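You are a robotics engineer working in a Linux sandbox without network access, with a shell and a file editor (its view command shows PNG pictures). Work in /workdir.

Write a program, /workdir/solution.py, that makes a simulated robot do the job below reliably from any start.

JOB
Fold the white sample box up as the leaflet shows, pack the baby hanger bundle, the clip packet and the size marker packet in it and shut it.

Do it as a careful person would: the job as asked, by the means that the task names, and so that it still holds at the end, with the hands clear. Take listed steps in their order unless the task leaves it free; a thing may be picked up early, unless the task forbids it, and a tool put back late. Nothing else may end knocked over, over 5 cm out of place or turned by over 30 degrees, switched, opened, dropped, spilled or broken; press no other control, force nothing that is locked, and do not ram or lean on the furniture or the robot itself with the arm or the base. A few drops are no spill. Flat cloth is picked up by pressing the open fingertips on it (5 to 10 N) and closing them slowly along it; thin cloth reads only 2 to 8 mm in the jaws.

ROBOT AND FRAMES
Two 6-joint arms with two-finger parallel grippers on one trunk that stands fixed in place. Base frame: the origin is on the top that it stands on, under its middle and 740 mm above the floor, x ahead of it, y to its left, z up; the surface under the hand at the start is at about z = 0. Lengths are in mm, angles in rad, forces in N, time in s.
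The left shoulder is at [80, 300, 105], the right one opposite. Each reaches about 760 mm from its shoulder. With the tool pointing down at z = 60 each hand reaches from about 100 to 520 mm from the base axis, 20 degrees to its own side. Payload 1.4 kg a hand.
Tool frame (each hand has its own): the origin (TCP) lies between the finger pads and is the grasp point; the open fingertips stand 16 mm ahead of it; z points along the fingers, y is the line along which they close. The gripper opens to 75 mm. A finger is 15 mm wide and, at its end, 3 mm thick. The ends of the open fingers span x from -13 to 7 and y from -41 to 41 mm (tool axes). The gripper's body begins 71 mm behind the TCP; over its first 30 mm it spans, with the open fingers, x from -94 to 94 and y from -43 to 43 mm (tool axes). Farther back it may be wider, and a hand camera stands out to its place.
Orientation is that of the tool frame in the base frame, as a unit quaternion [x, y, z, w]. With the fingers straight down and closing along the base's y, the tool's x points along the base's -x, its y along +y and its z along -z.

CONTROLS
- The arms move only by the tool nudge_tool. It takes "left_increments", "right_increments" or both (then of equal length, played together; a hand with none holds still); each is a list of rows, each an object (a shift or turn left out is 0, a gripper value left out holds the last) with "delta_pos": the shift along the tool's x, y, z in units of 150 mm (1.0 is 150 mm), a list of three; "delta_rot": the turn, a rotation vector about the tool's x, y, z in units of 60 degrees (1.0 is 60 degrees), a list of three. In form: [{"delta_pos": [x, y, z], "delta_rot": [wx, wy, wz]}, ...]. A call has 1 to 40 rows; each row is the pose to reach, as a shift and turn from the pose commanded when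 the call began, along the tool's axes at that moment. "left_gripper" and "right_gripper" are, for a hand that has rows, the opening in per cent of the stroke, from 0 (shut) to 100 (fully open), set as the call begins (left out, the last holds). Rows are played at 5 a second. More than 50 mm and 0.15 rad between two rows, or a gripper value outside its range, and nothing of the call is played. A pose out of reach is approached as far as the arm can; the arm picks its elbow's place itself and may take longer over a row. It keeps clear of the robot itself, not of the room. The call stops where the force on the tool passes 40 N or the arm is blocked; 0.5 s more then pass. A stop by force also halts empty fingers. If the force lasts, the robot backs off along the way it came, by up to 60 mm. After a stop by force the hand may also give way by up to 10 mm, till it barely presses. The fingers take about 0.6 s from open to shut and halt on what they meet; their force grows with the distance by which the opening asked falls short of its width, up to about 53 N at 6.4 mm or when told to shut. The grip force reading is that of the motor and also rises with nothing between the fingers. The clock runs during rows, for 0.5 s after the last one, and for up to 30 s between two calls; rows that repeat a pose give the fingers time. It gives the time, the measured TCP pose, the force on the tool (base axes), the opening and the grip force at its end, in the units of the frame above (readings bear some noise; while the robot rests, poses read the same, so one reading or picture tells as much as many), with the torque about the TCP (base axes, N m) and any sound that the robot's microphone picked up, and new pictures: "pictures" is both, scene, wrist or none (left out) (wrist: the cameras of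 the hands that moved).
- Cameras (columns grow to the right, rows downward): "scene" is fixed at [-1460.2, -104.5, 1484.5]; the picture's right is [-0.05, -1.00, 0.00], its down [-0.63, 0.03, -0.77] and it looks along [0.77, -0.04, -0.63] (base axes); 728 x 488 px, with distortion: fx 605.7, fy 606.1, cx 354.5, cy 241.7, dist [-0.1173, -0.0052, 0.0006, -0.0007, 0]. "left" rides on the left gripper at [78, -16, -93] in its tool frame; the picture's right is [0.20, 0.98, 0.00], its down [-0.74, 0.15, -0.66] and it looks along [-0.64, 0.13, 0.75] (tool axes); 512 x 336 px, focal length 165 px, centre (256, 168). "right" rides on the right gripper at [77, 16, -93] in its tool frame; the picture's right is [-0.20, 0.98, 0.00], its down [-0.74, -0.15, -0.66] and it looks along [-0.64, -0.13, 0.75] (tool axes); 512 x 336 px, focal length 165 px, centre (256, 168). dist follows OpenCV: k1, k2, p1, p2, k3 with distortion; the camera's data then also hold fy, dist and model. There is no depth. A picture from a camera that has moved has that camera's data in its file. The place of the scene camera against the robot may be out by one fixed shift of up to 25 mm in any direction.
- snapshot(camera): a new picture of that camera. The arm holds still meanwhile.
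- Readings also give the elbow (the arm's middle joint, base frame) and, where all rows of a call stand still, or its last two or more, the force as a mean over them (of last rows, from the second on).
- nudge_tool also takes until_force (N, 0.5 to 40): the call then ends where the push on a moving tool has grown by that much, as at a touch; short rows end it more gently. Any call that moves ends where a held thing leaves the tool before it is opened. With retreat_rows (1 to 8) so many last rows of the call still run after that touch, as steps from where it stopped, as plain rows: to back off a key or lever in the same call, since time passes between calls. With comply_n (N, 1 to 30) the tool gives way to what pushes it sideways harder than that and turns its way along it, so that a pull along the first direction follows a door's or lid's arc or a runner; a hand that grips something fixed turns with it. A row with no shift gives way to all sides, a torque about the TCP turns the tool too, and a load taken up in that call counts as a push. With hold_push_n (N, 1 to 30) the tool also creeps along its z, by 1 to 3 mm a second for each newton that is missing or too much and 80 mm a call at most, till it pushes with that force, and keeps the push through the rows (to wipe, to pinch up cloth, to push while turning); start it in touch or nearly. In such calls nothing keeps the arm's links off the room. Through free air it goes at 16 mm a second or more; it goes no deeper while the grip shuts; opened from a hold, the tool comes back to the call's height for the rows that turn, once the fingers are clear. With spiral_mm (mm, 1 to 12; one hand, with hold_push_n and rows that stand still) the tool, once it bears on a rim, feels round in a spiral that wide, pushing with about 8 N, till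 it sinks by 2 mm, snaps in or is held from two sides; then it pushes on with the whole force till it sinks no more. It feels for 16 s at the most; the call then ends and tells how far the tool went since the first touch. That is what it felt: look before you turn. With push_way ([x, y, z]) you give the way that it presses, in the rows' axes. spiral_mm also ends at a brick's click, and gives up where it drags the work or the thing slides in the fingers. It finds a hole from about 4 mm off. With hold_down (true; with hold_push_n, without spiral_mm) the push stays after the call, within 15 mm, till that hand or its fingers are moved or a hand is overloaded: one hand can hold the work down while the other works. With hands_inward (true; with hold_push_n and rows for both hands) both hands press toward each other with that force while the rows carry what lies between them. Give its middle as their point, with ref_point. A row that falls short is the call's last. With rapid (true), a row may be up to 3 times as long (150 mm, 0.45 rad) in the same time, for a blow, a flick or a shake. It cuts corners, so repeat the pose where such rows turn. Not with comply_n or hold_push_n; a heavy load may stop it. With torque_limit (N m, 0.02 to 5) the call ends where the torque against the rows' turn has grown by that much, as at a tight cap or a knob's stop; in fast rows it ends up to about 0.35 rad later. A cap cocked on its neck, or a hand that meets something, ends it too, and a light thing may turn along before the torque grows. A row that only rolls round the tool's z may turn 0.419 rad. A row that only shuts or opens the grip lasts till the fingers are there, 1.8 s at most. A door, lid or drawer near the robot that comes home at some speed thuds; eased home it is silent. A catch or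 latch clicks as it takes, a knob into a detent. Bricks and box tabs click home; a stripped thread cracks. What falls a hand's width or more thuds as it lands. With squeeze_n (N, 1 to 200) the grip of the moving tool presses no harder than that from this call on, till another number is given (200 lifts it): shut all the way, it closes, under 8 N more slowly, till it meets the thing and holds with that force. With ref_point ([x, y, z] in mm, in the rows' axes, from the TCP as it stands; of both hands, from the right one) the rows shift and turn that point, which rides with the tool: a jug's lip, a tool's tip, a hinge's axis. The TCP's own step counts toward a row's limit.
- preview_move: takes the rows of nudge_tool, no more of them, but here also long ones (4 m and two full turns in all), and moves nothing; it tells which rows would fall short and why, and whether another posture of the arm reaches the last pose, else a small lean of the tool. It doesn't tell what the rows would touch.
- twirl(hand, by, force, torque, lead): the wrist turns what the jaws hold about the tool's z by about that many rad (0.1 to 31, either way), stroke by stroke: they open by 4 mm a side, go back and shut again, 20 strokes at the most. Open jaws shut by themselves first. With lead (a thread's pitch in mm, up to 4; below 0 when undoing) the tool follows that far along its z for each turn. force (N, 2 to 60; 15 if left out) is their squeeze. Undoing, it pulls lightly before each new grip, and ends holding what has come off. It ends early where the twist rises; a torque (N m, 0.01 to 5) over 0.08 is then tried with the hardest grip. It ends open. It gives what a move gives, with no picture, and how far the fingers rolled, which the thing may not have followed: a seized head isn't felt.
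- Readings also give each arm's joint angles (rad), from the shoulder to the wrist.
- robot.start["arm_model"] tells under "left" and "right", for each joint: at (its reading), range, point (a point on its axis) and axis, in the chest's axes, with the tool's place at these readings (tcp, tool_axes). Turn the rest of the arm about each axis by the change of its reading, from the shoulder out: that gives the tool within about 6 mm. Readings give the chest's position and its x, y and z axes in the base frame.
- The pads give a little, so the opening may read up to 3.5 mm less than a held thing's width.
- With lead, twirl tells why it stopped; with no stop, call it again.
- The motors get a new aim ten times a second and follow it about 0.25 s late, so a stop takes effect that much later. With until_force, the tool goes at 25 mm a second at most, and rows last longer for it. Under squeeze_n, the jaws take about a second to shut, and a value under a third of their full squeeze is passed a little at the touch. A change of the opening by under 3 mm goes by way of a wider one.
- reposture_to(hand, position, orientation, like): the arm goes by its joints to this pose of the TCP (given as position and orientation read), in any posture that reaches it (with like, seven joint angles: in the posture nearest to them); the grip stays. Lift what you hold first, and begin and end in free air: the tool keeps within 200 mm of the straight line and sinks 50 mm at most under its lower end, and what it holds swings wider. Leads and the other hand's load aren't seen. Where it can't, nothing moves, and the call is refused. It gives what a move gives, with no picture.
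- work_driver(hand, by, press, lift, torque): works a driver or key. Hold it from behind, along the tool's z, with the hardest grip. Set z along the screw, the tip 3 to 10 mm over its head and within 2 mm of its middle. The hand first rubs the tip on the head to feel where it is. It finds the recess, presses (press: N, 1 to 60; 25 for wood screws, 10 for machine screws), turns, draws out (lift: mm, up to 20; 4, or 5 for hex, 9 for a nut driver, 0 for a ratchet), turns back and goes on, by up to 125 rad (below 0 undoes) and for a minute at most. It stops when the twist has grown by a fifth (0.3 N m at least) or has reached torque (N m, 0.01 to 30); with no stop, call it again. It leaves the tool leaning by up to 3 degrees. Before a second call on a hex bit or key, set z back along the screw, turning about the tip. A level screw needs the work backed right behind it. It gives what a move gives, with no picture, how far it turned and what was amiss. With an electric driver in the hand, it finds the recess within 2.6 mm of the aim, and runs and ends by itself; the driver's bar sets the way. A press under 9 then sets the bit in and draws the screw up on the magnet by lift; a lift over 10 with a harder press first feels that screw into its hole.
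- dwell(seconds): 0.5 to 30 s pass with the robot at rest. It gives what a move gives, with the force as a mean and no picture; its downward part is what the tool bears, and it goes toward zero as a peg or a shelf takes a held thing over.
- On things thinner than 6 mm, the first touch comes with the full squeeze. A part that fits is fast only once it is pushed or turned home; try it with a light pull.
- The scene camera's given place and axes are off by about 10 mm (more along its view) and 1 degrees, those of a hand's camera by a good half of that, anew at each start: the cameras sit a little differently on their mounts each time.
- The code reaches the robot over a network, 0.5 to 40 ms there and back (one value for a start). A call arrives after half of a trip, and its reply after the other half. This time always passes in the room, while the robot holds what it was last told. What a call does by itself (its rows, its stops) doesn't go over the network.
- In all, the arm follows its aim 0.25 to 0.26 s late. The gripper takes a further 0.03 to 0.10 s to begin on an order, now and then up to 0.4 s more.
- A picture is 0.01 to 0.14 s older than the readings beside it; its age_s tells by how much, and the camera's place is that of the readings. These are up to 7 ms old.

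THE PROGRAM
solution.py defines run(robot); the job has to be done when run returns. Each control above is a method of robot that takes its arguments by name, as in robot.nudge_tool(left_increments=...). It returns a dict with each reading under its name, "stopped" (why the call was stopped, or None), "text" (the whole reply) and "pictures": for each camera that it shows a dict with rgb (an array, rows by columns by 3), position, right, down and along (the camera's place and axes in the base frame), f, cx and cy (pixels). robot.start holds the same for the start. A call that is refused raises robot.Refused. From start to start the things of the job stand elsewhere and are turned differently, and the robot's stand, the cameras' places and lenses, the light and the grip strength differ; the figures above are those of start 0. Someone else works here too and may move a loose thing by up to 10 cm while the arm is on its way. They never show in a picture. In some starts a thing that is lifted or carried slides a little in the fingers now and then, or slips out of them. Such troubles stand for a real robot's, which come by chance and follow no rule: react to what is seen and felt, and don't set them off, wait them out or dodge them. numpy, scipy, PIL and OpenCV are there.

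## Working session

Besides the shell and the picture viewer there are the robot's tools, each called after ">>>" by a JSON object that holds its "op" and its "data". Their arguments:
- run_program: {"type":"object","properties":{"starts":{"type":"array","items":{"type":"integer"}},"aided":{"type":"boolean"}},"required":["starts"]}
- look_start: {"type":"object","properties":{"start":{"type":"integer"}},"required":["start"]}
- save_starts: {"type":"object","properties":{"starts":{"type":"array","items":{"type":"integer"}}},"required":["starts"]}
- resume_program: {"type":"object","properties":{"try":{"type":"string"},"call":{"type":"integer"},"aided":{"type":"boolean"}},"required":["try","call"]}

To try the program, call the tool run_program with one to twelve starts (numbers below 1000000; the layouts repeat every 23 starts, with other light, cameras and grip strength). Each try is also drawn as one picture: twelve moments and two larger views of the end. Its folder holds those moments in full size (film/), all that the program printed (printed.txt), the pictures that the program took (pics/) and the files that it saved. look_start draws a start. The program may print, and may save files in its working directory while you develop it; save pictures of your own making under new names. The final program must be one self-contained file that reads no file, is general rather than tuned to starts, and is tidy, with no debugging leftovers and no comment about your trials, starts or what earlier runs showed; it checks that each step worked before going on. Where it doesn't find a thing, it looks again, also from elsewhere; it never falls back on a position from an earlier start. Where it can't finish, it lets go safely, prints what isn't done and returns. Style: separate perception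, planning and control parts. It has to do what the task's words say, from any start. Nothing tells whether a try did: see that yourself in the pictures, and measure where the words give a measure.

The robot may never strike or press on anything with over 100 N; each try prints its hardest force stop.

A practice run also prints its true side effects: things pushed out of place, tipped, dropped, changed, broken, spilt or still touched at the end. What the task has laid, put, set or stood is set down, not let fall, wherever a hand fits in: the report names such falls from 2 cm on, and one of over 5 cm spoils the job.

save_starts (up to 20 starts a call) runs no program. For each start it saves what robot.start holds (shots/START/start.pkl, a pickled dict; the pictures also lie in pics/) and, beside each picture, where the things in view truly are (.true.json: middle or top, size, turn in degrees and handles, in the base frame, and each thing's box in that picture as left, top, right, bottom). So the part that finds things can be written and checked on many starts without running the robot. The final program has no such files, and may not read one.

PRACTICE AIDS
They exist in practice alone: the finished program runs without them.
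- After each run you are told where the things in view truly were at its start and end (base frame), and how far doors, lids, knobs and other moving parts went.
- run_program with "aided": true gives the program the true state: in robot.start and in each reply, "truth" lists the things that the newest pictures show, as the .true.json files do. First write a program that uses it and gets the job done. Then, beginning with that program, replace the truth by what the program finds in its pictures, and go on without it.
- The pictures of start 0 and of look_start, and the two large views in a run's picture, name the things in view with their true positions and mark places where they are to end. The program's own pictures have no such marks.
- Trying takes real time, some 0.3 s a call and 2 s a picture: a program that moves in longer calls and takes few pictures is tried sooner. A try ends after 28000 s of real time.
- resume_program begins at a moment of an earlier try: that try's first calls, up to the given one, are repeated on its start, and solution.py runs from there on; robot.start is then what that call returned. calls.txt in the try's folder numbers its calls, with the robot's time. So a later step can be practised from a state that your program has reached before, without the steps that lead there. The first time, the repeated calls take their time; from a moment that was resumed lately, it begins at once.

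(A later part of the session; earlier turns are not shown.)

```bash
cd /workdir; cat src/a_geometry.py src/c_planning.py src/d_control.py
```

```text
"""Fold the white sample box, pack three things in it and shut it.

Parts: geometry (poses, arm and box models), perception, planning, control and the job.
Lengths are in mm. Angles are in degrees, except for joint angles, which are in radians.
"""
import itertools

import cv2
import numpy as np
from scipy import ndimage
from scipy.optimize import least_squares
from scipy.spatial import ConvexHull
from scipy.spatial.transform import Rotation

# ======================================================================================
# Geometry: poses
# ======================================================================================

X, Y, Z = np.eye(3)


class Failure(Exception):
    """A step could not be done."""


def sind(angle):
    return np.sin(np.radians(angle))


def cosd(angle):
    return np.cos(np.radians(angle))


def wrap(angle):
    return (angle + 180.0) % 360.0 - 180.0


def unit(v):
    return np.asarray(v, float) / np.linalg.norm(v, axis=-1, keepdims=True)


def pose(rotation=np.eye(3), position=(0, 0, 0)):
    T = np.eye(4)
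    T[:3, :3], T[:3, 3] = rotation, position
    return T


def shift(x=0.0, y=0.0, z=0.0):
    return pose(position=(x, y, z))


def turn(axis, angle, at=(0, 0, 0)):
    """The turn by an angle about an axis through a point."""
    R = cv2.Rodrigues(unit(axis) * np.radians(angle))[0]
    return pose(R, np.asarray(at, float) - R @ at)


def flat_pose(x, y, yaw):
    return shift(x, y) @ turn(Z, yaw)


def yaw_of(T):
    return np.degrees(np.arctan2(T[1, 0], T[0, 0]))


def inverse(T):
    return pose(T[:3, :3].T, -T[:3, :3].T @ T[:3, 3])


def apply(T, points):
    return np.asarray(points, float) @ T[:3, :3].T + T[:3, 3]


def rotation_vector(R):
    return Rotation.from_matrix(R).as_rotvec()


def between(A, B, share):
    step = cv2.Rodrigues(rotation_vector(A[:3, :3].T @ B[:3, :3]) * share)[0]
    return pose(A[:3, :3] @ step, A[:3, 3] * (1 - share) + B[:3, 3] * share)


def gap(A, B):
    """Distance and angle between two poses."""
    cosine = (np.trace(A[:3, :3].T @ B[:3, :3]) - 1) / 2
    return np.linalg.norm(A[:3, 3] - B[:3, 3]), np.degrees(np.arccos(np.clip(cosine, -1, 1)))


# ======================================================================================
# Geometry: the arms
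# ======================================================================================

HANDS = ('left', 'right')
ARM_BASE = {'left': np.array([60.0, 300.0, 105.0]), 'right': np.array([60.0, -300.0, 105.0])}
LINKS = np.array([[0, 0, 0], [20, 0, 0], [0, 0, 264], [-60, 0, 245], [0, 0, 74.3], [0, 0, 0]])
JOINT_AXES = np.array([Z, Y, Y, Y, -X, Z])
WRIST_TO_TCP = np.array([45.0, 0.0, 165.6])
JOINT_LOW = np.array([-2.58, -1.535, 0.45, -1.535, -1.535, -2.059])
JOINT_HIGH = np.array([2.58, 2.059, 3.054, 1.535, 1.535, 2.059])
JOINT_STIFFNESS = np.array([80.0, 80.0, 80.0, 10.0, 10.0, 10.0])
MAX_GIVE = 98.0
STROKE = 75.0
FINGERTIP = np.array([-6.0, 0.0, 16.0])
DOWN = pose(np.diag([-1.0, 1.0, -1.0]))


def chain(hand, q):
    """The points and axes of the joints and the pose of the tool, for one or many postures."""
    q = np.asarray(q)
    R, p = np.broadcast_to(np.eye(3), q.shape[:-1] + (3, 3)), ARM_BASE[hand]
    points, axes = [], []
    for k, (link, axis) in enumerate(zip(LINKS, JOINT_AXES)):
        p = p + R @ link
        points.append(p)
        axes.append(R @ axis)
        cross, angle = np.cross(np.eye(3), axis), q[..., k, None, None]
        R = R @ (np.eye(3) + np.sin(angle) * cross + (1 - np.cos(angle)) * (cross @ cross))
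    tool = np.zeros(q.shape[:-1] + (4, 4))
    tool[..., :3, :3], tool[..., :3, 3], tool[..., 3, 3] = R, p + R @ WRIST_TO_TCP, 1.0
    return np.stack(points, -2), np.stack(axes, -2), tool


def tool_pose(hand, q):
    return chain(hand, q)[2]


def joints_for(hand, poses):
    """Joint angles for a tool pose or an array of them; NaN where it is out of reach."""
    poses = np.asarray(poses)
    x_axis, z_axis = poses[..., :3, 0], poses[..., :3, 2]
    wrist = poses[..., :3, 3] - poses[..., :3, :3] @ WRIST_TO_TCP - ARM_BASE[hand]
    swing = np.arctan2(wrist[..., 1], wrist[..., 0])
    c, s = np.cos(swing), np.sin(swing)
    sideways = np.arcsin(np.clip(c * z_axis[..., 1] - s * z_axis[..., 0], -1, 1))
    pitch = np.arctan2(c * z_axis[..., 0] + s * z_axis[..., 1], z_axis[..., 2])
    pitch = (pitch + np.pi / 4) % (2 * np.pi) - np.pi / 4
    unrolled = np.stack([c * np.cos(pitch), s * np.cos(pitch), -np.sin(pitch)], -1)
    roll = np.arctan2((x_axis * np.cross(z_axis, unrolled)).sum(-1), (x_axis * unrolled).sum(-1))
    upper, fore, last = LINKS[2, 2], np.linalg.norm(LINKS[3]), LINKS[4, 2]
    out = np.hypot(wrist[..., 0], wrist[..., 1]) - LINKS[1, 0] - last * np.sin(pitch)
    up = wrist[..., 2] - last * np.cos(pitch)
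    cosine = (out ** 2 + up ** 2 - upper ** 2 - fore ** 2) / (2 * upper * fore)
    bend = np.where(np.abs(cosine) <= 1, np.arccos(np.clip(cosine, -1, 1)), np.nan)
    shoulder = np.arctan2(out, up) - np.arctan2(fore * np.sin(bend), upper + fore * np.cos(bend))
    elbow = bend + np.arctan2(-LINKS[3, 0], LINKS[3, 2])
    return np.stack([swing, shoulder, elbow, pitch - shoulder - elbow, sideways, roll], -1)


def joint_margin(q):
    """Degrees left to the nearest joint limit."""
    return np.nan_to_num(np.degrees(np.minimum(q - JOINT_LOW, JOINT_HIGH - q).min(-1)), nan=-90.0)


def compliance(hand, q, point):
    """How far a point of the tool gives way to a force, in mm a newton."""
    points, axes, tool = chain(hand, q)
    levers = np.cross(axes, apply(tool, point) - points)
    return levers.T @ (levers / JOINT_STIFFNESS[:, None]) / 1000.0


def joint_give(hand, q, push):
    """How far the soft joints must be overdriven for a push: a force and the tool point where it acts."""
    points, axes, tool = chain(hand, q)
    torques = (np.cross((apply(tool, push[1]) - points) / 1000.0, push[0]) * axes).sum(1)
    give = torques / JOINT_STIFFNESS
    return give * min(1.0, MAX_GIVE / max(gap(tool, tool_pose(hand, q + give))[0], 1.0))


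# ======================================================================================
# Geometry: the box
# ======================================================================================
# Box frame: origin under the middle of the floor, x to its right, y toward the lid.
# Crease frame of a panel: x along its crease, y into the panel, z out of its inner face.

CARD = 3.0


class Panel:
    """A panel of the blank, given by its crease and its outline as the blank lies flat."""

    def __init__(self, parent, crease, outward, outline):
        outward = np.array([*outward, 0.0])
        self.parent = parent
        self.flat = pose(np.stack([np.cross(outward, Z), outward, Z], 1), (*crease, CARD / 2))
        corners = np.c_[np.array(outline, float), np.full(len(outline), CARD / 2)]
        self.outline = apply(inverse(self.flat), corners)
        self.length = self.outline[:, 1].max()


def symmetric(right_half):
    return right_half + [(-x, y) for x, y in reversed(right_half)]


def make_panels():
    panels = {
        'floor': Panel(None, (0, 0), (0, 1), symmetric([(111.5, -91.5), (111.5, 91.5)])),
        'front wall': Panel('floor', (0, -91.5), (0, -1), symmetric([(111.8, -91.5), (111.8, -149.7)])),
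        'wall top': Panel('front wall', (0, -149.7), (0, -1), symmetric([(109.2, -149.7), (109.2, -156.5)])),
        'inner wall': Panel('wall top', (0, -156.5), (0, -1), symmetric([(109.2, -156.5), (106.3, -212.8)])),
        'back wall': Panel('floor', (0, 91.5), (0, 1), symmetric([(111.5, 91.5), (111.5, 149.6)])),
        'lid': Panel('back wall', (0, 149.6), (0, 1), symmetric([(107.3, 149.6), (107.3, 323.0)])),
        'tuck': Panel('lid', (0, 323.0), (0, 1), symmetric([(102.5, 323.0), (90.8, 373.1)])),
    }
    side = [(111.5, -88.2), (169.9, -88.2), (169.9, 88.2), (111.5, 88.2)]
    ear = [(114.3, 88.2), (168.0, 88.2), (168.0, 128.3), (158.0, 148.4), (114.3, 148.4)]
    wing = [(107.1, 155.9), (121.2, 159.5), (135.8, 173.5), (157.4, 211.2), (157.4, 297.1), (107.1, 317.0)]
    for name, s in (('left', -1), ('right', 1)):
        panels[f'{name} side'] = Panel('floor', (s * 111.5, 0), (s, 0), [(s * x, y) for x, y in side])
        panels[f'{name} lid wing'] = Panel('lid', (s * 107.1, 254.0), (s, 0), [(s * x, y) for x, y in wing])
        for end, e in (('front', -1), ('back', 1)):
            panels[f'{name} {end} ear'] = Panel(f'{name} side', (s * 141.0, e * 88.2), (0, e),
                                                [(s * x, e * y) for x, y in ear])
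    return panels


PANELS = make_panels()
CREASES = [name for name in PANELS if name != 'floor']
STEPS = {name: inverse(PANELS[p.parent].flat) @ p.flat for name, p in PANELS.items() if p.parent}


class Box:
    """Where the box lies and how far each crease is folded."""

    def __init__(self, place, angles=None):
        self.place = place
        self.angles = {name: 0.0 for name in CREASES} | dict(angles or {})

    def folded(self, angles):
        return Box(self.place, self.angles | angles)

    def moved(self, place):
        return Box(place, self.angles)

    def crease(self, name):
        """The crease frame that a panel would have if it were not folded."""
        return self.panel(PANELS[name].parent) @ STEPS[name]

    def panel(self, name, angle=None):
        if name == 'floor':
            return self.place @ PANELS[name].flat
        return self.crease(name) @ turn(X, self.angles[name] if angle is None else angle)

    def panels(self):
        frames = {'floor': self.panel('floor')}
        for name in CREASES:
            frames[name] = frames[PANELS[name].parent] @ STEPS[name] @ turn(X, self.angles[name])
        return frames


# ======================================================================================
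# Planning: clearance and free paths
# ======================================================================================

LEAFLET_SIZE = (420.0, 193.0, 265.0)
LEAFLET_LEAN = 21.0
# Spheres (x, y, z, radius) round the gripper and round one finger, in tool axes.
BODY_SPHERES = np.array([(x, y, -88, 19) for x in (-76, -45, -14) for y in (-25, 25)]
                        + [(x, y, -77, 7) for x in (-88, -66, -44, -22, 0) for y in (-37, 37)]
                        + [(-45, 0, -115, 35), (-45, 0, -145, 35), (30, 0, -108, 20), (58, 0, -104, 20)], float)
CAMERA_SPHERE = {'left': (80, -16, -100, 24), 'right': (80, 16, -100, 24)}
FINGER_SPHERES = np.array([(2, 3, -15, 4), (-16, 3, -15, 4), (-34, 3, -15, 4), (-2, 8, -40, 8), (-28, 8, -40, 8),
                           (-54, 8, -40, 8), (-5, 12, -60, 12), (-38, 12, -60, 12), (-72, 12, -60, 12)], float)
POLE_SPHERES = np.array([(0, 0, 10, 55), (0, 0, 60, 40)] + [(-0.3 * z, 0, z, 32) for z in range(100, 600, 40)], float)
BASE_RADIUS = 42.0


def arm_spheres(hand, q, opening):
    """Centres and radii of spheres that cover an arm from its shoulder to near its fingertips."""
    points, axes, tool = chain(hand, q)
    fingers = FINGER_SPHERES + (0, opening / 2, 0, 0)
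    on_tool = np.vstack([fingers, fingers * (1, -1, 1, 1), BODY_SPHERES, CAMERA_SPHERE[hand]])
    centres = [on_tool[:, :3] @ np.swapaxes(tool[..., :3, :3], -1, -2) + tool[..., None, :3, 3]]
    radii = [on_tool[:, 3]]
    shoulder, elbow, pitch, wrist = (points[..., k, None, :] for k in range(1, 5))
    forearm = elbow + 0.057 * (pitch - elbow) - 0.231 * np.cross(axes[..., 2, None, :], pitch - elbow)
    motor = wrist + 66 * axes[..., 4, None, :]
    for start, end, shares, radius in ((wrist, motor, (0, 0.5, 1), 38), (motor, pitch, (0.5, 1), 38),
                                       (pitch, forearm, (0.2, 0.4, 0.6, 0.8, 1), 34),
                                       (elbow, shoulder, (0, 0.2, 0.4, 0.6, 0.8), 38)):
        shares = np.array(shares, float)[:, None]
        centres.append(start * (1 - shares) + end * shares)
        radii.append(np.full(len(shares), radius))
    return np.concatenate(centres, -2), np.concatenate(radii)


def segment_distance(points, start, end):
    way = end - start
    share = np.clip(((points - start) * way).sum(-1) / (way * way).sum(-1), 0, 1)
    return np.linalg.norm(points - start - share[..., None] * way, axis=-1)


def self_clearance(hand, q):
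    """How far the hand stays outside the zone that the robot keeps free round its upper arm and base."""
    points, _, tool = chain(hand, q)
    marks = np.array([(*CAMERA_SPHERE[hand][:3], 72, 92), (-94, 0, -88, 124, 135), (0, 0, -88, 104, 115),
                      (0, 40, 0, 80, 92), (0, -40, 0, 80, 92)], float)
    places = marks[:, :3] @ np.swapaxes(tool[..., :3, :3], -1, -2) + tool[..., None, :3, 3]
    to_arm = segment_distance(places, points[..., None, 1, :], points[..., None, 2, :]) - marks[:, 3]
    to_base = segment_distance(places, ARM_BASE[hand] - 150 * Z, ARM_BASE[hand]) - marks[:, 4]
    return np.minimum(np.minimum(to_arm, to_base).min(-1), 3 * (156 - np.degrees(q[..., 2])))


def base_spheres(hand):
    return np.array([(*ARM_BASE[hand][:2], z, BASE_RADIUS) for z in (20, 60, 110)])


def block_distance(points, frame, low, high):
    local = (points - frame[:3, 3]) @ frame[:3, :3]
    outside = np.maximum(low - local, local - high)
    return np.linalg.norm(np.maximum(outside, 0), axis=-1) + np.minimum(outside.max(-1), 0)


def sphere_distance(points, spheres):
    return (np.linalg.norm(points[..., None, :] - spheres[:, :3], axis=-1) - spheres[:, 3]).min(-1)


def leaflet_distance(points, leaflet):
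    local = (points - leaflet[:3, 3]) @ leaflet[:3, :3]
    width, depth, height = LEAFLET_SIZE
    face = -(local[..., 1] + depth / 2) * cosd(LEAFLET_LEAN) + local[..., 2] * sind(LEAFLET_LEAN)
    outside = np.stack([np.abs(local[..., 0]) - width / 2, np.maximum(face, local[..., 1] - depth / 2),
                        local[..., 2] - height], -1)
    return np.linalg.norm(np.maximum(outside, 0), axis=-1) + np.minimum(outside.max(-1), 0)


def box_distance(points, box, ignore=()):
    nearest = np.full(points.shape[:-1], 1e3)
    for name, frame in box.panels().items():
        if name not in ignore:
            outline = PANELS[name].outline
            nearest = np.minimum(nearest, block_distance(points, frame, outline.min(0) - Z * CARD / 2,
                                                         outline.max(0) + Z * CARD / 2))
    return nearest


class World:
    """What is known of the things on the table."""

    def __init__(self):
        self.box = None
        self.leaflet = None
        self.items = {}

    def clearance(self, hand, q, opening, box=None, ignore=(), other=None):
        """The least distance of an arm to all else, for one or many postures."""
        centres, radii = arm_spheres(hand, np.nan_to_num(q), opening)
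        fixed = np.vstack([POLE_SPHERES, base_spheres(other_hand(hand))] + ([] if other is None else [other]))
        distance = np.minimum(centres[..., 2], sphere_distance(centres, fixed))
        if self.leaflet is not None:
            distance = np.minimum(distance, leaflet_distance(centres, self.leaflet))
        if box is not None:
            distance = np.minimum(distance, box_distance(centres, box, ignore))
        return np.minimum((distance - radii).min(-1), self_clearance(hand, np.nan_to_num(q)))

    def tip_clearance(self, hand, q, opening, box):
        tool = tool_pose(hand, q)
        tips = np.array([FINGERTIP + (0, side * (opening / 2 + 1.5), 0) for side in (-1, 1)] + [FINGERTIP])
        tips = tips @ np.swapaxes(tool[..., :3, :3], -1, -2) + tool[..., None, :3, 3]
        distance = tips[..., 2] if box is None else np.minimum(tips[..., 2], box_distance(tips, box))
        if self.leaflet is not None:
            distance = np.minimum(distance, leaflet_distance(tips, self.leaflet))
        return distance.min(-1)


def other_hand(hand):
    return HANDS[hand == 'left']


def joint_line(hand, postures, shift_a_row=36.0, turn_a_row=7.0):
    """Rows along straight lines in joint space."""
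    rows = []
    for a, b in zip(postures, postures[1:]):
        tools = tool_pose(hand, np.linspace(a, b, 7))
        steps = np.array([gap(A, B) for A, B in zip(tools, tools[1:])]).max(0) * 6
        count = int(max(steps[0] / shift_a_row, steps[1] / turn_a_row, np.degrees(np.abs(b - a).max()) / 9)) + 1
        rows += list(np.linspace(a, b, count + 1)[1:])
    return np.array(rows)


def free_path(world, hand, start, goal, opening, other, extra=None):
    """Rows of a joint path that keeps clear of everything; extra gives further clearances."""
    def room(q):
        values = np.minimum(world.clearance(hand, q, opening, world.box, other=other),
                            world.tip_clearance(hand, q, opening, world.box) - 5)
        return values if extra is None else np.minimum(values, extra(q))

    def leg_ok(a, b):
        count = int(np.degrees(np.abs(b - a)) @ (0.8, 0.8, 0.6, 0.4, 0.3, 0.2)) // 2 + 3
        q = np.linspace(a, b, count)
        values = room(q)
        travelled = np.linspace(0, 1, count) * count
        needed = np.minimum(np.minimum(values[0] - 2 + travelled, values[-1] - 2 + travelled[::-1]), 18)
        return (values >= needed).all()

    def length(*postures):
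        return sum(np.abs(b - a) @ (1, 1, 1, 0.6, 0.5, 0.3) for a, b in zip(postures, postures[1:]))

    if leg_ok(start, goal):
        return joint_line(hand, [start, goal])
    random = np.random.default_rng(0)
    spread = np.array([0.25, 0.35, 0.35, 0.4, 0.4, 0.4])
    shares = random.choice([0, 0.5, 1], (400, 1))
    vias = start * (1 - shares) + goal * shares + (0, -0.2, -0.1, 0, 0, 0) + spread * random.normal(size=(400, 6))
    vias = np.clip(vias, JOINT_LOW + 0.08, JOINT_HIGH - 0.08)
    vias = sorted(vias[room(vias) > 20], key=lambda via: length(start, via, goal))
    from_start, to_goal = [], []
    for via in vias[:150]:
        first, second = leg_ok(start, via), leg_ok(via, goal)
        if first and second:
            return joint_line(hand, [start, via, goal])
        from_start += [via] * int(first)
        to_goal += [via] * int(second)
    for a, b in sorted(itertools.product(from_start[:25], to_goal[:25]), key=lambda ab: length(start, *ab, goal))[:150]:
        if leg_ok(a, b):
            return joint_line(hand, [start, a, b, goal])
    raise Failure(f'no free path for the {hand} arm')


# ======================================================================================
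# Control
# ======================================================================================

FRICTION_BAND = np.radians([0.35, 0.9, 0.95, 0.85, 0.75, 0.75])
ROW_SHIFT, ROW_TURN, ROWS_A_SECOND, ROWS_A_CALL = 45.0, 8.0, 5, 40


class Arm:
    """One arm, commanded in true poses: joint offsets, friction and give are made up for."""

    def __init__(self, hand):
        self.hand = hand
        self.offsets = np.zeros(6)
        self.lead = np.zeros(6)
        self.give = np.zeros(6)
        self.read = self.goal = self.command = None
        self.opening = self.force = None

    def update(self, reply):
        hand = self.hand
        read = pose(Rotation.from_quat(reply[hand + '_orientation']).as_matrix(), reply[hand + '_position'])
        self.read = joints_for(hand, read)
        self.opening = reply[hand + '_grip_width']
        self.force = np.array(reply[hand + '_ft_force'])
        if self.command is None:
            self.restart()

    def restart(self):
        """Take the present pose as the commanded one."""
        self.goal, self.command = self.read.copy(), tool_pose(self.hand, self.read)
        self.lead, self.give = np.zeros(6), np.zeros(6)

    @property
    def joints(self):
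        return self.read + self.offsets

    @property
    def tool(self):
        return tool_pose(self.hand, self.joints)

    @property
    def aim(self):
        return tool_pose(self.hand, self.goal + self.offsets)

    def line(self, poses, speed=120.0, spin=35.0):
        """Joint angles, one set a row, along straight lines through the poses."""
        rows, last = [], self.aim
        for T in poses:
            distance, angle = gap(last, T)
            count = max(1, int(np.ceil(ROWS_A_SECOND * max(distance / speed, angle / spin) - 1e-6)))
            rows += [between(last, T, (k + 1) / count) for k in range(count)]
            last = T
        path = joints_for(self.hand, rows)
        if np.isnan(path).any():
            raise Failure(f'the {self.hand} hand cannot reach where it is needed')
        return list(path)

    def commands(self, path, push):
        """Commanded poses for a joint path; push is the force (and its tool point) at its end."""
        rows, give = [], self.give
        for k, q in enumerate(path):
            wanted = np.zeros(6)
            if push is not None:
                wanted = joint_give(self.hand, q, push)
            share = min(1.0, (k + 1) / min(3, len(path)))
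            self.give = wanted * share + give * (1 - share)
            self.lead = np.clip(self.lead + 3 * (q - self.offsets - self.goal), -FRICTION_BAND, FRICTION_BAND)
            self.goal = q - self.offsets
            T = tool_pose(self.hand, np.clip(self.goal + self.lead + self.give, JOINT_LOW, JOINT_HIGH))
            last = rows[-1] if rows else self.command
            distance, angle = gap(last, T)
            count = int(max(distance / ROW_SHIFT, angle / ROW_TURN)) + 1
            rows += [between(last, T, (i + 1) / count) for i in range(count)]
        return rows


class Rig:
    """Both arms and the cameras."""

    def __init__(self, robot):
        self.robot = robot
        self.arms = {hand: Arm(hand) for hand in HANDS}
        self.take(robot.start if 'left_position' in robot.start else robot.dwell(seconds=0.5))

    def take(self, reply):
        self.reply = reply
        for arm in self.arms.values():
            arm.update(reply)
        return reply

    def play(self, hand, path, opening=None, push=None, hold=0, pictures=None, **options):
        """Run one arm along a joint path. Gives the reason if it was stopped."""
        arm = self.arms[hand]
        rows = arm.commands(path, push)
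        rows += rows[-1:] * hold
        if opening is not None:
            options[hand + '_gripper'] = float(np.clip(100 * opening / STROKE, 0, 100))
        for first in range(0, len(rows), ROWS_A_CALL):
            part = rows[first:first + ROWS_A_CALL]
            steps = [inverse(arm.command) @ T for T in part]
            options[hand + '_increments'] = [
                {'delta_pos': (T[:3, 3] / 150).tolist(),
                 'delta_rot': (np.degrees(rotation_vector(T[:3, :3])) / 60).tolist()} for T in steps]
            if pictures and first + ROWS_A_CALL >= len(rows):
                options['pictures'] = pictures
            reply = self.take(self.robot.nudge_tool(**options))
            stopped = reply['stopped']
            if stopped:
                arm.restart()
                return stopped
            arm.command = part[-1]
        return None

    def move(self, hand, poses, speed=120.0, spin=35.0, **options):
        poses = [poses] if isinstance(poses, np.ndarray) else poses
        return self.play(hand, self.arms[hand].line(poses, speed, spin), **options)

    def grip(self, hand, opening, hold=2, **options):
        arm = self.arms[hand]
        return self.play(hand, [arm.goal + arm.offsets], opening, hold=hold, **options)


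    def follow(self, hand, target, force, point=FINGERTIP, ways=(X, Y, Z), limit=30.0, **options):
        """Move to a pose against a load. Gives the force that would have made the tool point arrive."""
        arm, ways = self.arms[hand], np.array(ways)
        self.move(hand, target, push=(force, point), **options)
        miss = apply(arm.aim, point) - apply(arm.tool, point)
        force = force + ways.T @ np.linalg.solve(ways @ compliance(hand, arm.joints, point) @ ways.T, ways @ miss)
        return force * min(1.0, limit / max(np.linalg.norm(force), 1e-6))
```

```bash
cd /workdir; cat exp/lib.py exp/dbg.py exp/x17.py
```

```text
class Style:
    def __init__(s,along,lean,flip): s.along,s.lean,s.flip=along,lean,flip
    def __repr__(s): return f'(s{s.along} l{s.lean} f{s.flip})'
    def tool(s,frame,y,z,tilt=0,opening=0):
        """inner fingertip's pad at (y,z) of a crease frame, tool tilted inward"""
        return frame@shift(s.along,y,z)@turn(X,tilt)@shift(y=opening/2)@turn(Y,s.lean)@turn(Z,180*s.flip)@DOWN@shift(*-FINGERTIP)
    def inner(s,opening): return FINGERTIP+(0,(1 if s.flip else -1)*opening/2,0)
    def holding(s,crease,angle,r,lead=0): return s.tool(crease@turn(X,angle-90),-1.5,r,lead,3)
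class Job(Dbg):
    def setup(s,k=12,prev=None,at=-1):
        if prev: s.th={NM(t):t for t in pickle.load(open(f'/workdir/runs/{prev}/log.pkl','rb'))[at]['th'].values()}|s.th
        s.calib(k);s.snap('scene');s.w=World();s.see()
        if 'leaflet' in s.th: L=s.th['leaflet'];s.w.leaflet=flat_pose(*L['centre'][:2],L['yaw'])
    def resume(s,prev,call,at=None):
        L=pickle.load(open(f'/workdir/runs/{prev}/log.pkl','rb'))
        if at is None: at=max(i for i,l in enumerate(L) if l['n']==call)
        s.n=call;s.setup(int(prev.split('start')[1]),prev,at);l=L[at]
        for h,a in s.arms.items():
            if 'arms' in l:
                for k in ('lead','give','goal','command'): setattr(a,k,l['arms'][h][k])
            else:
                m=[x for x in L[:at+1] if x['h']==h and x['tag'] not in ('left',)]
                if not m: continue
                m=m[-1];a.goal=m['goal']-a.offsets;a.command=tool_pose(h,m['qc']-a.offsets);a.give=m['qc']-m['goal']
    def see(s): s.w.box=s.box();return s.w.box
    def other(s,h):
        o=s.arms[other_hand(h)];c,r=arm_spheres(o.hand,o.joints,o.opening);return np.c_[c,r]
    def rate(s,h,keys,other=True):
        q=joints_for(h,[k[0] for k in keys]);m=joint_margin(q).min()
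        if m<0: return 1000-m,m,-99,-99
        o=s.other(h) if other else None
        c=np.array([s.w.clearance(h,qq,k[1],k[2],k[3] if len(k)>3 else (),o) for qq,k in zip(q,keys)])
        qc=np.array([qq-s.arms[h].offsets+(joint_give(h,qq,k[4]) if len(k)>4 else 0) for qq,k in zip(q,keys)])
        m=joint_margin(qc);own=self_clearance(h,qc)
        cost=sum((np.maximum(0,1-v/w)**2+5*(v<0)).sum() for v,w in ((m-1,12),(own,20),(c,20)))
        s.detail=f'm{I(m)} c{I(c)} own{I(own)}';return cost,m.min(),c.min(),own.min()
    def choose(s,h,styles,keys,other=True,pen=lambda st:abs(st.lean)*.01+abs(st.along)*.002):
        R=[(s.rate(h,keys(st),other),st) for st in styles];r,st=min(R,key=lambda a:a[0][0]+pen(a[1]))
        print('  choose',h,st,'cost %.1f margin %.0f clear %.0f own %.0f'%r)
        if r[0]>4:
            for r2,s2 in sorted(R,key=lambda a:a[0][0])[:s.__dict__.get('nshow',1)]: s.detail='';s.rate(h,keys(s2),other);print('    ',s2,s.detail)
        return st
    def travel(s,h,T,opening=None,**kw):
        a=s.arms[h];q=joints_for(h,T) if T.ndim==2 else T
        if np.abs(a.read-a.goal).max()>np.radians(2.5): print('  resync',np.degrees(a.read-a.goal));a.restart()
        s.play(h,list(free_path(s.w,h,a.goal+a.offsets,q,max(a.opening,opening or 0),s.other(h))),opening,**kw)
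    def lift_flap(s,h,name,st,C,L,inset=9,tops=(66,55,55,55,55),creep=0,S=9,S2=22):
        A=s.arms[h];tip=st.inner;P=(-Z*28,tip(L))
        s.travel(h,shift(z=18)@st.tool(C,-inset,1.5,-3,75),75,squeeze_n=200)
        s.move(h,st.tool(C,-inset,1.5,-3,75),speed=50)
        for k,top in enumerate(tops):
            t0=-3 if k==0 else 1
            s.grip(h,75,push=(-Z*22,tip(75)),hold=0)
            s.move(h,st.tool(C,0,1.5,t0,L if k==0 else L*.85),opening=0,push=P,squeeze_n=S,hold=6);s.tell('pinch',h);w=A.opening+2
            t=t0
            if k==0:
                w0=A.opening
                for t in (8,18,30): s.move(h,st.tool(C,0,1.5,t,w),spin=25,push=P,opening=w0-3.5,squeeze_n=S2);s.tell('lift',h)
                if A.opening<w0-3: raise Failure('slip')
                s.grip(h,0,push=P,squeeze_n=13,hold=0)
            while t<top and w>15:
                t=min(top,t+(35 if k==0 else 14));s.move(h,st.tool(C,0,1.5,t,w),spin=25,push=P,squeeze_n=14);s.tell('roll',h);w=A.opening+2
            if w<=15: return t
            if creep: s.wait(creep);s.tell('creep',h)
            s.grip(h,75,squeeze_n=200,hold=2)
            s.move(h,[st.tool(C,-inset+1,5,top-10,75),st.tool(C,-inset+1,5,20,75),st.tool(C,-inset+1,5,1,75),st.tool(C,-inset+1,1.5,1,75)],spin=35);s.tell('unroll',h)
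        raise Failure('lift')
    def pin(s,h,points,force=20):
        b=s.w.box;base=ARM_BASE[h]
        def T(o):
            p=apply(b.place,(*o[0],3));a=np.degrees(np.arctan2(p[1]-base[1],p[0]-base[0]))
            return shift(*p)@turn(Z,a)@turn(Y,-o[1])@turn(Z,o[2])@DOWN@shift(*-FINGERTIP)
        o=s.choose(h,list(itertools.product(points,(0,15,30,45),(0,))),lambda o:[(T(o),0,b),(shift(z=30)@T(o),0,b)],pen=lambda o:o[1]*.005+points.index(o[0])*.05)
        s.travel(h,shift(z=30)@T(o),0,squeeze_n=200);s.move(h,T(o),speed=50);s.grip(h,0,push=(-Z*force,FINGERTIP),hold=1);s.tell('pin',h)
    def fold_flap(s,h,name,over,alongs=(-55,-30,0,30,55),r=24,hold=4):
        b=s.see();C=b.crease(name);L=PANELS[name].length;ig=[name]
        keys=lambda st:[(shift(z=18)@st.tool(C,-9,1.5,-3,75),75,b,ig),(st.tool(C,-9,1.5,-3,75),75,b,ig,(-Z*22,st.inner(75))),(st.tool(C,0,1.5,66,L),L,b,ig,(-Z*22,st.inner(L))),(st.holding(C,72,r),30,b,ig),(st.holding(C,over,r,4),3,b.folded({name:over}),ig),(st.holding(C,80,L+25),20,b,ig)]
        st=s.choose(h,[Style(a,l,f) for a in alongs for l in (-30,-15,0,15,30) for f in (0,1)],keys)
        s.lift_flap(h,name,st,C,L)
        s.move(h,st.tool(C,0,1.5,32,3),spin=25,push=(-Z*15,FINGERTIP),hold=1);s.tell('deep',h)
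        s.move(h,st.tool(C,0,1.5,-12,3),spin=35,push=(-Z*5,FINGERTIP));s.tell('back',h)
        C=s.see().crease(name)
        s.grip(h,30,squeeze_n=200,hold=1);s.move(h,st.holding(C,73,r),speed=60);s.tell('up',h);s.grip(h,0,hold=3);s.tell('regrip',h)
        s.move(h,[st.holding(C,t,r,4*(t-73)/(over-73)) for t in np.linspace(73,over,6)[1:]],spin=25,hold=hold,push=(-Z*3,FINGERTIP));s.tell('over',h)
        rest=.69*over-14
        s.move(h,[st.holding(C,t,r) for t in np.linspace(over,rest,4)[1:]],spin=35);s.tell('rest',h)
        return st,C,rest
    def carry(s,h,place,speed=70):
        A=s.arms[h];b=s.see();G=inverse(b.place)@A.aim
        s.move(h,[between(b.place,place,k/4)@G for k in range(1,5)],speed=speed,spin=20,hold=1);s.tell('carried',h)
    def let_go(s,h,by=55,opening=20):
        s.grip(h,opening,hold=1);s.move(h,s.arms[h].aim@shift(z=-by));s.tell('out',h);s.see()
def uv(u,v,yaw): return turn(Z,-43)@flat_pose(u,v,yaw+43)
def fold_ear(s,h,name,now=0,hold=10,top=148):
    b=s.see();C=b.crease(name);up=np.sign(C[2,0]);ig=[name,PANELS[name].parent]
    def T(o,ang,depth=30,twist=0):
        st=Style(up*(27-depth),o[0]*up,o[1]);r=30 if st.holding(C,ang,30)[:3,0]@b.panel(name,ang)[:3,1]<0 else 46
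        return st.holding(C,ang,r,twist)
    keys=lambda o:[(T(o,now,-12,o[2]),40,b,ig),(T(o,now,30,o[2]),40,b,ig),(T(o,(now+o[2]+o[3])/2),3,b,ig),(T(o,o[3]+2),3,b,ig),(T(o,.63*o[3]-10,-12),20,b,ig)]
    o=s.choose(h,list(itertools.product((60,75,90,105,120),(0,1),(0,12,24),(top,125,110,95,80,65))),keys,pen=lambda o:abs(o[0]-90)*.02+o[2]*.02+(top-o[3])*.02+(o[3]<top))
    s.travel(h,T(o,now,-12,o[2]),40+o[2]);s.move(h,T(o,now,30,o[2]),speed=60);s.tell('at',h);s.move(h,T(o,now+o[2]),opening=0,hold=3);s.tell('grip',h)
    s.move(h,[T(o,a) for a in np.linspace(now+o[2],o[3]+2,8)[1:]],spin=35,hold=hold if o[3]==top else 1);s.tell('over',h)
    rest=.63*o[3]-10
    s.move(h,[T(o,a) for a in np.linspace(o[3],max(rest,now+o[2]),4)[1:]],spin=35);s.grip(h,20,hold=1);s.move(h,T(o,max(rest,now+o[2]),-12));s.tell('out',h);s.see()
    return o[3]==top
Job.fold_ear=fold_ear

def prebend(s,h):
    b=s.see();C=b.crease('wall top')@shift(y=-1);L=64;ig=['inner wall','wall top'];A=s.arms[h]
    keys=lambda st:[(shift(z=18)@st.tool(C,-6,1.5,-3,75),75,b,ig),(st.tool(C,-6,1.5,-3,75),75,b,ig,(-Z*22,st.inner(75)))]+[(st.tool(C,0,1.5,t,L),L,b,ig,(-Z*22,st.inner(L))) for t in (35,45,55,62)]+[(st.holding(C,92,58),30,b,ig)]
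    st=s.choose(h,[Style(a,l,f) for a in range(-40,41,10) for l in (-10,0,10) for f in (0,1)],keys)
    t=s.lift_flap(h,'inner wall',st,C,L,4,(60,60,55,55,55),6)
    s.move(h,st.tool(C,0,1.5,28,3),spin=25,push=(-Z*15,FINGERTIP),hold=15);s.tell('deep',h)
    s.move(h,st.tool(C,0,1.5,-4,3),spin=35,push=(-Z*5,FINGERTIP));s.tell('back',h)
    s.grip(h,70,squeeze_n=200,hold=1);s.move(h,st.holding(C,92,66));s.tell('out',h)
def front_wall(s,h,r=24):
    b=s.see();ig=['inner wall','wall top','front wall'];A=s.arms[h];c0,c2,c3=[b.angles[n] for n in ig[::-1]]
    def held(st,c1,a,r=r):
        bb=b.folded({'front wall':c1});return st.holding(bb.crease('wall top'),a-c1,r+7)
    a0=c0+c2+c3;plan=[(c,a0+(142-a0)*k/5) for k,c in enumerate(np.linspace(c0,90,6)[1:],1)]
    keys=lambda st:[(held(st,c0,a0,62),50,b,ig),(held(st,c0,a0),50,b,ig)]+[(held(st,c,a),3,b,ig) for c,a in plan]+[(held(st,48,112,62),20,b,ig)]
    st=s.choose(h,[Style(a,l,f) for a in range(-40,41,10) for l in (-10,0,10) for f in (0,1)],keys)
    s.travel(h,held(st,c0,a0,62),60);s.move(h,held(st,c0,a0),speed=60);s.tell('at',h);s.grip(h,0,hold=3);s.tell('grip',h);F=np.zeros(3)
    for c,a in plan:
        F=s.follow(h,held(st,c,a),F,speed=50,spin=25,limit=6);s.tell('up',h);print('   F',b.place[:3,:3].T@F)
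    s.grip(h,0,push=(F,FINGERTIP),hold=30);s.tell('held',h)
    s.move(h,[held(st,68,126),held(st,48,112)],speed=50);s.tell('rest',h);s.grip(h,24,hold=1);s.move(h,held(st,48,112,62));s.tell('out',h)
    return st
Job.prebend=prebend
def roll_over(s,h,op=50):
    b=s.see();C=b.crease('front wall');A=s.arms[h];ig=['inner wall','wall top','front wall']
    def T(o,c1,c2,c3,d,k,off=1.5):
        P=b.folded({'front wall':c1,'wall top':c2,'inner wall':c3}).panel('inner wall');p=apply(inverse(C)@P,(0,d,-off))
        return o[0].tool(C,p[1]+3*max(0,sind(c1+c2+c3)),p[2],o[1]*k,op)
    c1,c2,c3=(b.angles['front wall'],b.angles['wall top'],b.angles['inner wall'])
    plan=[(c,c2+4*k,c3+k/2,11+k,k/5) for k,c in enumerate(np.linspace(c1,90,6)[1:],1)]+[(90,82,8,19,1),(90,94,12,22,1),(90,100,20,25,1)]
    keys=lambda o:[(T(o,c1,c2,c3,11,0,18),op,b,ig)]+[(T(o,*p),op,b,ig) for p in plan]+[(o[0].tool(C,-8.5,22,0,10),10,b,ig)]
    o=s.choose(h,[(Style(a,l,f),t) for a in (0,) for l in (-10,0,10) for f in (0,1) for t in (-15,-10,-5)],keys,pen=lambda o:abs(o[0].lean)*.02+o[1]*.1);st=o[0]
    s.travel(h,T(o,c1,c2,c3,11,0,18),op);s.tell('at',h);F=np.zeros(3)
    for p in plan:
        F=s.follow(h,T(o,*p),F,st.inner(op),speed=50,hold=1,limit=14);s.tell('push',h);print('   F',b.place[:3,:3].T@F)
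    for w,z,k in ((33,42,.8),(29,33,.6),(24,24,.4),(18,18,.2),(10,16,0)):
        F=s.follow(h,st.tool(C,1.5-w,z,o[1]*k,w),F,st.inner(w),speed=25,opening=w if w>10 else 0,hold=2 if w>10 else 10,limit=16);s.tell('pinch',h);print('   F',b.place[:3,:3].T@F)
    s.grip(h,30);s.tell('open',h)
Job.front_wall=front_wall;Job.roll_over=roll_over
def break_front(s,h,top=50,L=63):
    b=s.see();C=b.crease('front wall');ig=['inner wall','wall top','front wall'];A=s.arms[h]
    keys=lambda st:[(st.tool(C,30,70,0,75),75,b,ig),(st.tool(C,-2,6,0,75),75,b,ig),(st.tool(C,-3,1.5,0,75),75,b,ig,(-Z*22,st.inner(75)))]+[(st.tool(C,-3,1.5,t,L),L,b,ig,(-Z*22,st.inner(L))) for t in (top*.6,top*.8,top)]
    st=s.choose(h,[Style(a,l,f) for a in range(-40,41,10) for l in (-10,0,10) for f in (0,1)],keys)
    P=(-Z*22,st.inner(L))
    s.travel(h,st.tool(C,30,70,0,75),75,squeeze_n=200)
    s.move(h,[st.tool(C,28,25,0,75),st.tool(C,5,10,0,75)],speed=60,push=(b.place[:3,1]*1.5,FINGERTIP));s.tell('in',h)
    s.move(h,st.tool(C,-7,1.5,0,75),speed=40,push=(b.place[:3,1]*2,FINGERTIP));s.tell('at',h)
    s.grip(h,75,push=(-Z*22,st.inner(75)),hold=0);s.tell('press',h)
    s.move(h,st.tool(C,-3,1.5,0,L),opening=0,push=P,squeeze_n=16,hold=6);s.tell('pinch',h)
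    for t in (top*.4,top*.7,top):
        s.move(h,st.tool(C,-3,1.5,t,A.opening+2),spin=25,push=P);s.tell('roll',h)
    s.wait(6);s.tell('creep',h)
    s.move(h,st.tool(C,-3,1.5,22,A.opening+2),spin=35,push=(-Z*8,st.inner(L)));s.tell('back',h)
    s.grip(h,75,squeeze_n=200,hold=2);s.move(h,[st.tool(C,5,12,10,75),st.tool(C,22,90,5,75)]);s.tell('out',h)
Job.break_front=break_front
import pickle,copy
np.set_printoptions(suppress=True,precision=1,linewidth=200)
DQ={12:{'right':[-0.2,-1.4,2.2,-2.6,-0.9,2.9],'left':[0]*6}}
def I(v): return '['+' '.join(str(int(round(x))) for x in v)+']'
def NM(t): return t['name'].replace('white sample box','').replace('lid flap','tuck').strip() or 'box'
class Dbg(Rig):
    th={};log=[];n=-1
    def take(s,r):
        if r.get('truth'): s.th={NM(t):t for t in r['truth']}|({} if 0 else {k:v for k,v in s.th.items() if k not in [NM(t) for t in r['truth']]})
        s.n+=1
        for l in r.get('text','').split('\n'):
            if 'sound' in l or 'heard' in l or 'click' in l: print('  SOUND',l[:150])
        if r.get('stopped'):
            print('  STOP',r['stopped'][:90]);s.stops=s.__dict__.get('stops',0)+1
            if s.stops>s.__dict__.get('maxstops',0): Rig.take(s,r);s.tell('stop',s.__dict__.get('lasth','right'));raise Failure('stop')
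        for k in r:
            if 'out of reach' in k: print('  SHORT',r[k][:160])
        return Rig.take(s,r)
    def calib(s,k=12):
        for h in HANDS: s.arms[h].offsets=np.radians(DQ[k][h])
    def snap(s,cam):
        r=s.robot.snapshot(camera=cam);s.n+=1
        if r.get('truth'): s.th=s.th|{NM(t):t for t in r['truth']}
        return r['pictures'][cam]
    def box(s,**kw):
        b=s.th['box'];return Box(flat_pose(*b['centre'][:2],b['yaw']),{n:t['now'] for n,t in s.th.items() if 'now' in t}|kw)
    def tell(s,tag,h='right',F=None):
        a=s.arms[h];T=a.tool;b=s.th['box'];Bi=inverse(s.box().place if F is None else F);R=Bi[:3,:3]
        ang=' '.join(''.join(w[0] for w in n.split())+f"={t['now']:.0f}" for n,t in s.th.items() if 'now' in t and abs(t['now']-s.__dict__.setdefault('shown',{}).get(n,0))>1.0)
        s.shown.update({n:t['now'] for n,t in s.th.items() if 'now' in t and abs(t['now']-s.shown.get(n,0))>1.0})
        bs=f"{I(b['centre'])}{b['yaw']:.0f}"+(f" t{b['tilt']}" if b['tilt'] else '')
        print(f"{s.n} {tag} tip{I(apply(Bi@T,FINGERTIP))} e{I(R@(T[:3,3]-a.aim[:3,3]))}{gap(T,a.aim)[1]:.0f}d F{I(R@a.force)} M{I(100*R@s.reply[h+'_moment'])} g{a.opening:.1f}/{s.reply[h+'_grip_force']:.0f} {bs if bs!=s.__dict__.get('bs') else ''} {ang}");s.bs=bs
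        s.log.append(dict(n=s.n,arms=copy.deepcopy({k:v.__dict__ for k,v in s.arms.items()}),tag=tag,h=h,q=a.joints,qc=joints_for(h,a.command)+a.offsets,goal=a.goal+a.offsets,F=a.force,M=s.reply[h+'_moment'],th=s.th,g=a.opening));pickle.dump(s.log,open('log.pkl','wb'))
    def wait(s,t): s.take(s.robot.dwell(seconds=t))
    def resync(s,h):
        for d in (1,-1,1,-1):
            r=s.robot.nudge_tool(**{h+'_increments':[{'delta_pos':[0,0,-d*12/150],'delta_rot':[0,0,0]}]},until_force=0.5);s.n+=1;Rig.take(s,r)
            if r['stopped']: break
        s.arms[h].restart()
    def play(s,h,*a,**k): s.lasth=h;return Rig.play(s,h,*a,**k)
def run(robot):
    try: main(robot)
    except Failure as e: print('FAIL',e)
def main(robot):
    g=Job(robot);g.resume('031_start12',107,4);h='right';A=g.arms[h];g.tell('s')
    g.prebend(h);g.see()
    if g.see().angles['wall top']<30: return
    g.pin('left',[(50,240),(80,200),(0,240),(80,280)],25)
    for n in ('right front ear','left front ear'):
        for k in range(3):
            if g.fold_ear(h,n,g.see().angles[n],hold=20): break
    g.tell('ears');g.break_front(h);g.front_wall(h);g.roll_over(h);g.snap('right');g.tell('end')
```

```bash
cd /workdir; ls runs/037_start12 runs/037_start12/pics runs/040_start12 v | head -120; cat runs/037_start12/printed.txt; cat runs/040_start12/printed.txt; cat mont.py tr.py mk.sh exp/fake.py
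```

```text
runs/037_start12:
calls.txt
film
film.png
log.pkl
pics
printed.txt
solution.py

runs/037_start12/pics:
320_scene.json
320_scene.png
327_right.json
327_right.png

runs/040_start12:
calls.txt
film
film.png
log.pkl
pics
printed.txt
solution.py

v:
012_start12.pkl
012_start13.pkl
012_start35.pkl
a.png
b.png
lay.png
266 s tip[-1 -86 40] e[-1 2 11]1d F[-1 -1 19] M[29 -3 -1] g12/34 [299 -387 2]46 wt=40 iw=125 fw=90 lfe=90 rfe=90 ls=87 rbe=-15 rs=87 lbe=-24
267 more tip[-1 -88 37] e[-1 0 8]1d F[-1 2 19] M[3 -14 9] g8/50  wt=57 iw=122
268 down tip[-3 -79 9] e[-2 2 -10]1d F[0 -6 1] M[-1 -4 5] g24/2  iw=120 wt=43
269 pinch tip[-4 -87 8] e[-3 1 -7]1d F[-2 6 2] M[-37 6 6] g8/48  iw=122 wt=57 bw=-1
270 press tip[-4 -88 7] e[-4 0 -8]2d F[-1 5 17] M[-45 -11 8] g8/49 [299 -387 2]46 t1 l=2
271 open tip[-4 -83 2] e[-4 4 -13]3d F[-1 3 -2] M[-1 -1 5] g24/1 [299 -387 2]46 iw=117 wt=48 l=0 bw=-0
273 end tip[-4 -77 69] e[-4 16 -16]5d F[0 7 -10] M[-85 8 11] g26/17 [295 -383 45]46 t16 wt=46 l=18 bw=-2
108 s tip[112 13 81] e[2 -5 -3]1d F[-1 0 -3] M[0 -7 4] g20.1/0 [302 -399 2]46 rs=87 rbe=-16 rfe=-15 ls=89 lbe=-24 lfe=-24
  choose right (s-10 l0 f1) cost 0.7 margin 10 clear 8 own 27
112 pinch tip[10 -184 -2] e[0 -6 -3]1d F[1 1 25] M[52 8 -2] g70.8/5 [304 -401 2]46 
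113 lift tip[11 -178 2] e[1 3 -6]1d F[1 -3 25] M[83 1 10] g66.7/0  
114 lift tip[10 -175 7] e[0 5 -7]2d F[-1 -3 23] M[62 0 5] g66.6/0  
115 lift tip[10 -172 14] e[0 5 -6]2d F[1 -2 18] M[41 -4 16] g66.1/0  
FAIL slip
import sys,cv2,numpy as np
def mont(files,out,cols=3,w=None,labels=None):
    ims=[cv2.imread(f) if isinstance(f,str) else f for f in files]
    if w: ims=[cv2.resize(i,(w,int(i.shape[0]*w/i.shape[1])),interpolation=cv2.INTER_AREA if w<i.shape[1] else cv2.INTER_CUBIC) for i in ims]
    H=max(i.shape[0] for i in ims);W=max(i.shape[1] for i in ims)
    rows=(len(ims)+cols-1)//cols
    o=np.zeros((rows*H,cols*W,3),np.uint8)
    for k,i in enumerate(ims):
        r,c=divmod(k,cols);o[r*H:r*H+i.shape[0],c*W:c*W+i.shape[1]]=i
        l=labels[k] if labels else (files[k].split('/')[-1] if isinstance(files[k],str) else str(k))
        cv2.putText(o,l,(c*W+4,r*H+14),0,0.5,(0,255,255),1)
    cv2.imwrite(out,o)
if __name__=='__main__':
    mont(sys.argv[4:],sys.argv[1],int(sys.argv[2]),int(sys.argv[3]) or None)
import json,pickle,numpy as np
def truth(i):
    th={}
    for c in ('scene','left','right'):
        for t in json.load(open(f'/workdir/shots/{i}/pics/000_{c}.true.json'))['things']: th[t['name']]=t
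    return th
def start(i): return pickle.load(open(f'/workdir/shots/{i}/start.pkl','rb'))
#!/bin/bash
cat "$@" > /workdir/solution.py; python3 -m py_compile /workdir/solution.py
# kinematic stand-in robot for dry runs (no physics)
import sys,copy;sys.path.insert(0,'/workdir')
import solution as S,numpy as np
from tr import *
from scipy.spatial.transform import Rotation as R
class Fake:
    class Refused(Exception): pass
    def __init__(s,i):
        s.start=dict(start(i));s.start['truth']=list(truth(i).values());s.r={k:v for k,v in s.start.items() if k!='pictures'};s.r['stopped']=None;s.r['text']='';s.t=0
    def snapshot(s,camera): return dict(s.r,pictures=s.start['pictures'])
    def dwell(s,seconds): return s.r
    def nudge_tool(s,**a):
        for h in S.HANDS:
            if h+'_increments' in a:
                T0=S.pose(R.from_quat(s.r[h+'_orientation']).as_matrix(),s.r[h+'_position']);L=T0;s.t+=len(a[h+'_increments'])*.2+.5
                for w in a[h+'_increments']:
                    T=T0@S.pose(R.from_rotvec(np.array(w['delta_rot'])*np.pi/3).as_matrix(),np.array(w['delta_pos'])*150);d,an=S.gap(L,T);assert d<50 and an<8.59,(d,an);L=T
                s.r[h+'_position']=T[:3,3];s.r[h+'_orientation']=R.from_matrix(T[:3,:3]).as_quat()
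                if h+'_gripper' in a: s.r[h+'_grip_width']=a[h+'_gripper']*.75
        return dict(s.r)
def from_log(run,k):
    L=pickle.load(open(f'/workdir/runs/{run}/log.pkl','rb'));f=Fake(int(run.split('start')[1]));l=L[k]
    th=[dict(t,name=t['name']) for t in l['th'].values()];f.start['truth']=f.r['truth']=th
    for h in S.HANDS:
        ll=[x for x in L[:k%len(L)+1] if x['h']==h]
        if ll:
            T=S.tool_pose(h,ll[-1]['q']-np.radians(S.DQ[12][h]))
            for d in (f.r,f.start): d[h+'_position']=T[:3,3];d[h+'_orientation']=R.from_matrix(T[:3,:3]).as_quat();d[h+'_grip_width']=ll[-1]['g']
    return f
if __name__=='__main__':
    import os,time;f=Fake(int(sys.argv[1])) if sys.argv[1].isdigit() else from_log(sys.argv[1],int(sys.argv[2]));os.chdir('/workdir/v');S.Dbg.tell=lambda *a,**k:0;t=time.time();S.run(f);print('sim',f.t,'cpu',time.time()-t)
```

View /workdir/start0/pics/000_scene.png

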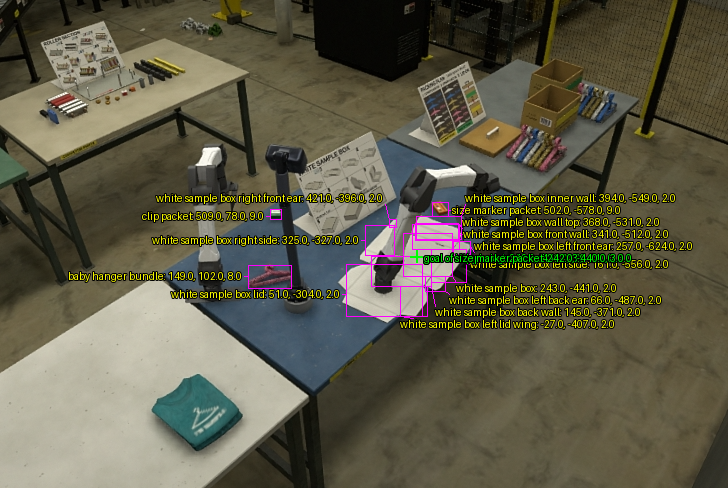

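```bash
cd /workdir; for r in 038 039; do echo == $r; head -30 runs/${r}_start12/printed.txt; done; echo; grep -n "pinch\|roll\|lift\|creep\|deep\|back\|out" runs/032_start12/printed.txt | head -30
```

```text
== 038
108 s tip[112 13 81] e[2 -5 -3]1d F[-1 0 -3] M[0 -7 4] g20/0 [302 -399 2]46 rs=87 rbe=-16 rfe=-15 ls=89 lbe=-24 lfe=-24
  choose right (s-10 l0 f1) cost 0.7 margin 10 clear 8 own 29
112 pinch tip[10 -182 -1] e[0 -5 -2]1d F[1 -2 20] M[46 7 -7] g64/11 [305 -402 2]46 
113 roll tip[11 -173 13] e[1 3 -7]1d F[1 -3 13] M[28 -4 8] g53/0 [303 -400 2]46 wt=2 iw=-1
114 roll tip[9 -150 5] e[-1 7 -21]4d F[-1 0 8] M[-4 -8 5] g5/0 [305 -402 2]46 
115 deep tip[9 -148 -2] e[-2 -2 -5]1d F[0 3 12] M[-23 5 4] g0/16 [304 -402 2]46 
116 back tip[10 -153 2] e[-1 -6 -1]2d F[-2 6 2] M[-8 2 -8] g0/16  
118 out tip[11 -119 64] e[-1 -3 -3]0d F[0 1 -1] M[-4 -6 3] g70/0 [322 -421 2]46 
== 039
108 s tip[112 13 81] e[2 -5 -3]1d F[-1 0 -3] M[0 -7 4] g20/0 [302 -399 2]46 rs=87 rbe=-16 rfe=-15 ls=89 lbe=-24 lfe=-24
  choose right (s-10 l0 f1) cost 0.7 margin 10 clear 8 own 29
112 pinch tip[10 -181 -1] e[0 -5 -2]1d F[1 -1 20] M[45 7 -4] g64/11 [305 -402 2]46 
113 roll tip[8 -174 11] e[0 4 -9]1d F[1 -4 12] M[18 -1 4] g44/0 [301 -399 2]47 iw=4
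114 roll tip[9 -154 1] e[-2 6 -21]5d F[-1 -3 10] M[-2 -3 -1] g0/24 [301 -399 2]46 
115 deep tip[8 -154 -2] e[-2 -4 -5]1d F[-2 2 13] M[-21 6 3] g0/25  
116 back tip[9 -159 2] e[-1 -7 -1]3d F[-2 5 2] M[-10 2 -6] g0/25  
118 out tip[10 -128 65] e[-1 -3 -2]1d F[-1 -1 -1] M[0 -6 4] g70/0 [317 -415 2]46 wt=-1

6:12 out tip[-67 -97 71] e[-2 -6 0]1d F[0 0 -2] M[-3 5 -3] g20 [312 -404 2]46 lfe=83
17:23 out tip[9 -144 106] e[1 -2 -2]0d F[-1 0 -3] M[-8 5 2] g20 [304 -393 2]46 l=-0 iw=68 wt=11 fw=-0 bw=0
33:31 pinch tip[0 -74 45] e[0 1 -3]1d F[1 -6 0] M[7 6 5] g44  
35:32 pinch tip[-1 -79 42] e[-1 0 2]1d F[0 1 1] M[3 -3 -2] g37  
37:33 pinch tip[0 -82 32] e[-1 1 0]1d F[0 1 3] M[6 0 -6] g28  
39:34 pinch tip[-1 -85 25] e[-1 2 0]0d F[0 2 0] M[8 -1 -9] g20  
41:35 pinch tip[1 -94 25] e[1 -1 2]1d F[0 6 -2] M[4 0 -6] g0  
44:37 out tip[0 -94 81] e[0 -2 -3]1d F[1 1 -3] M[-6 1 0] g30  
```

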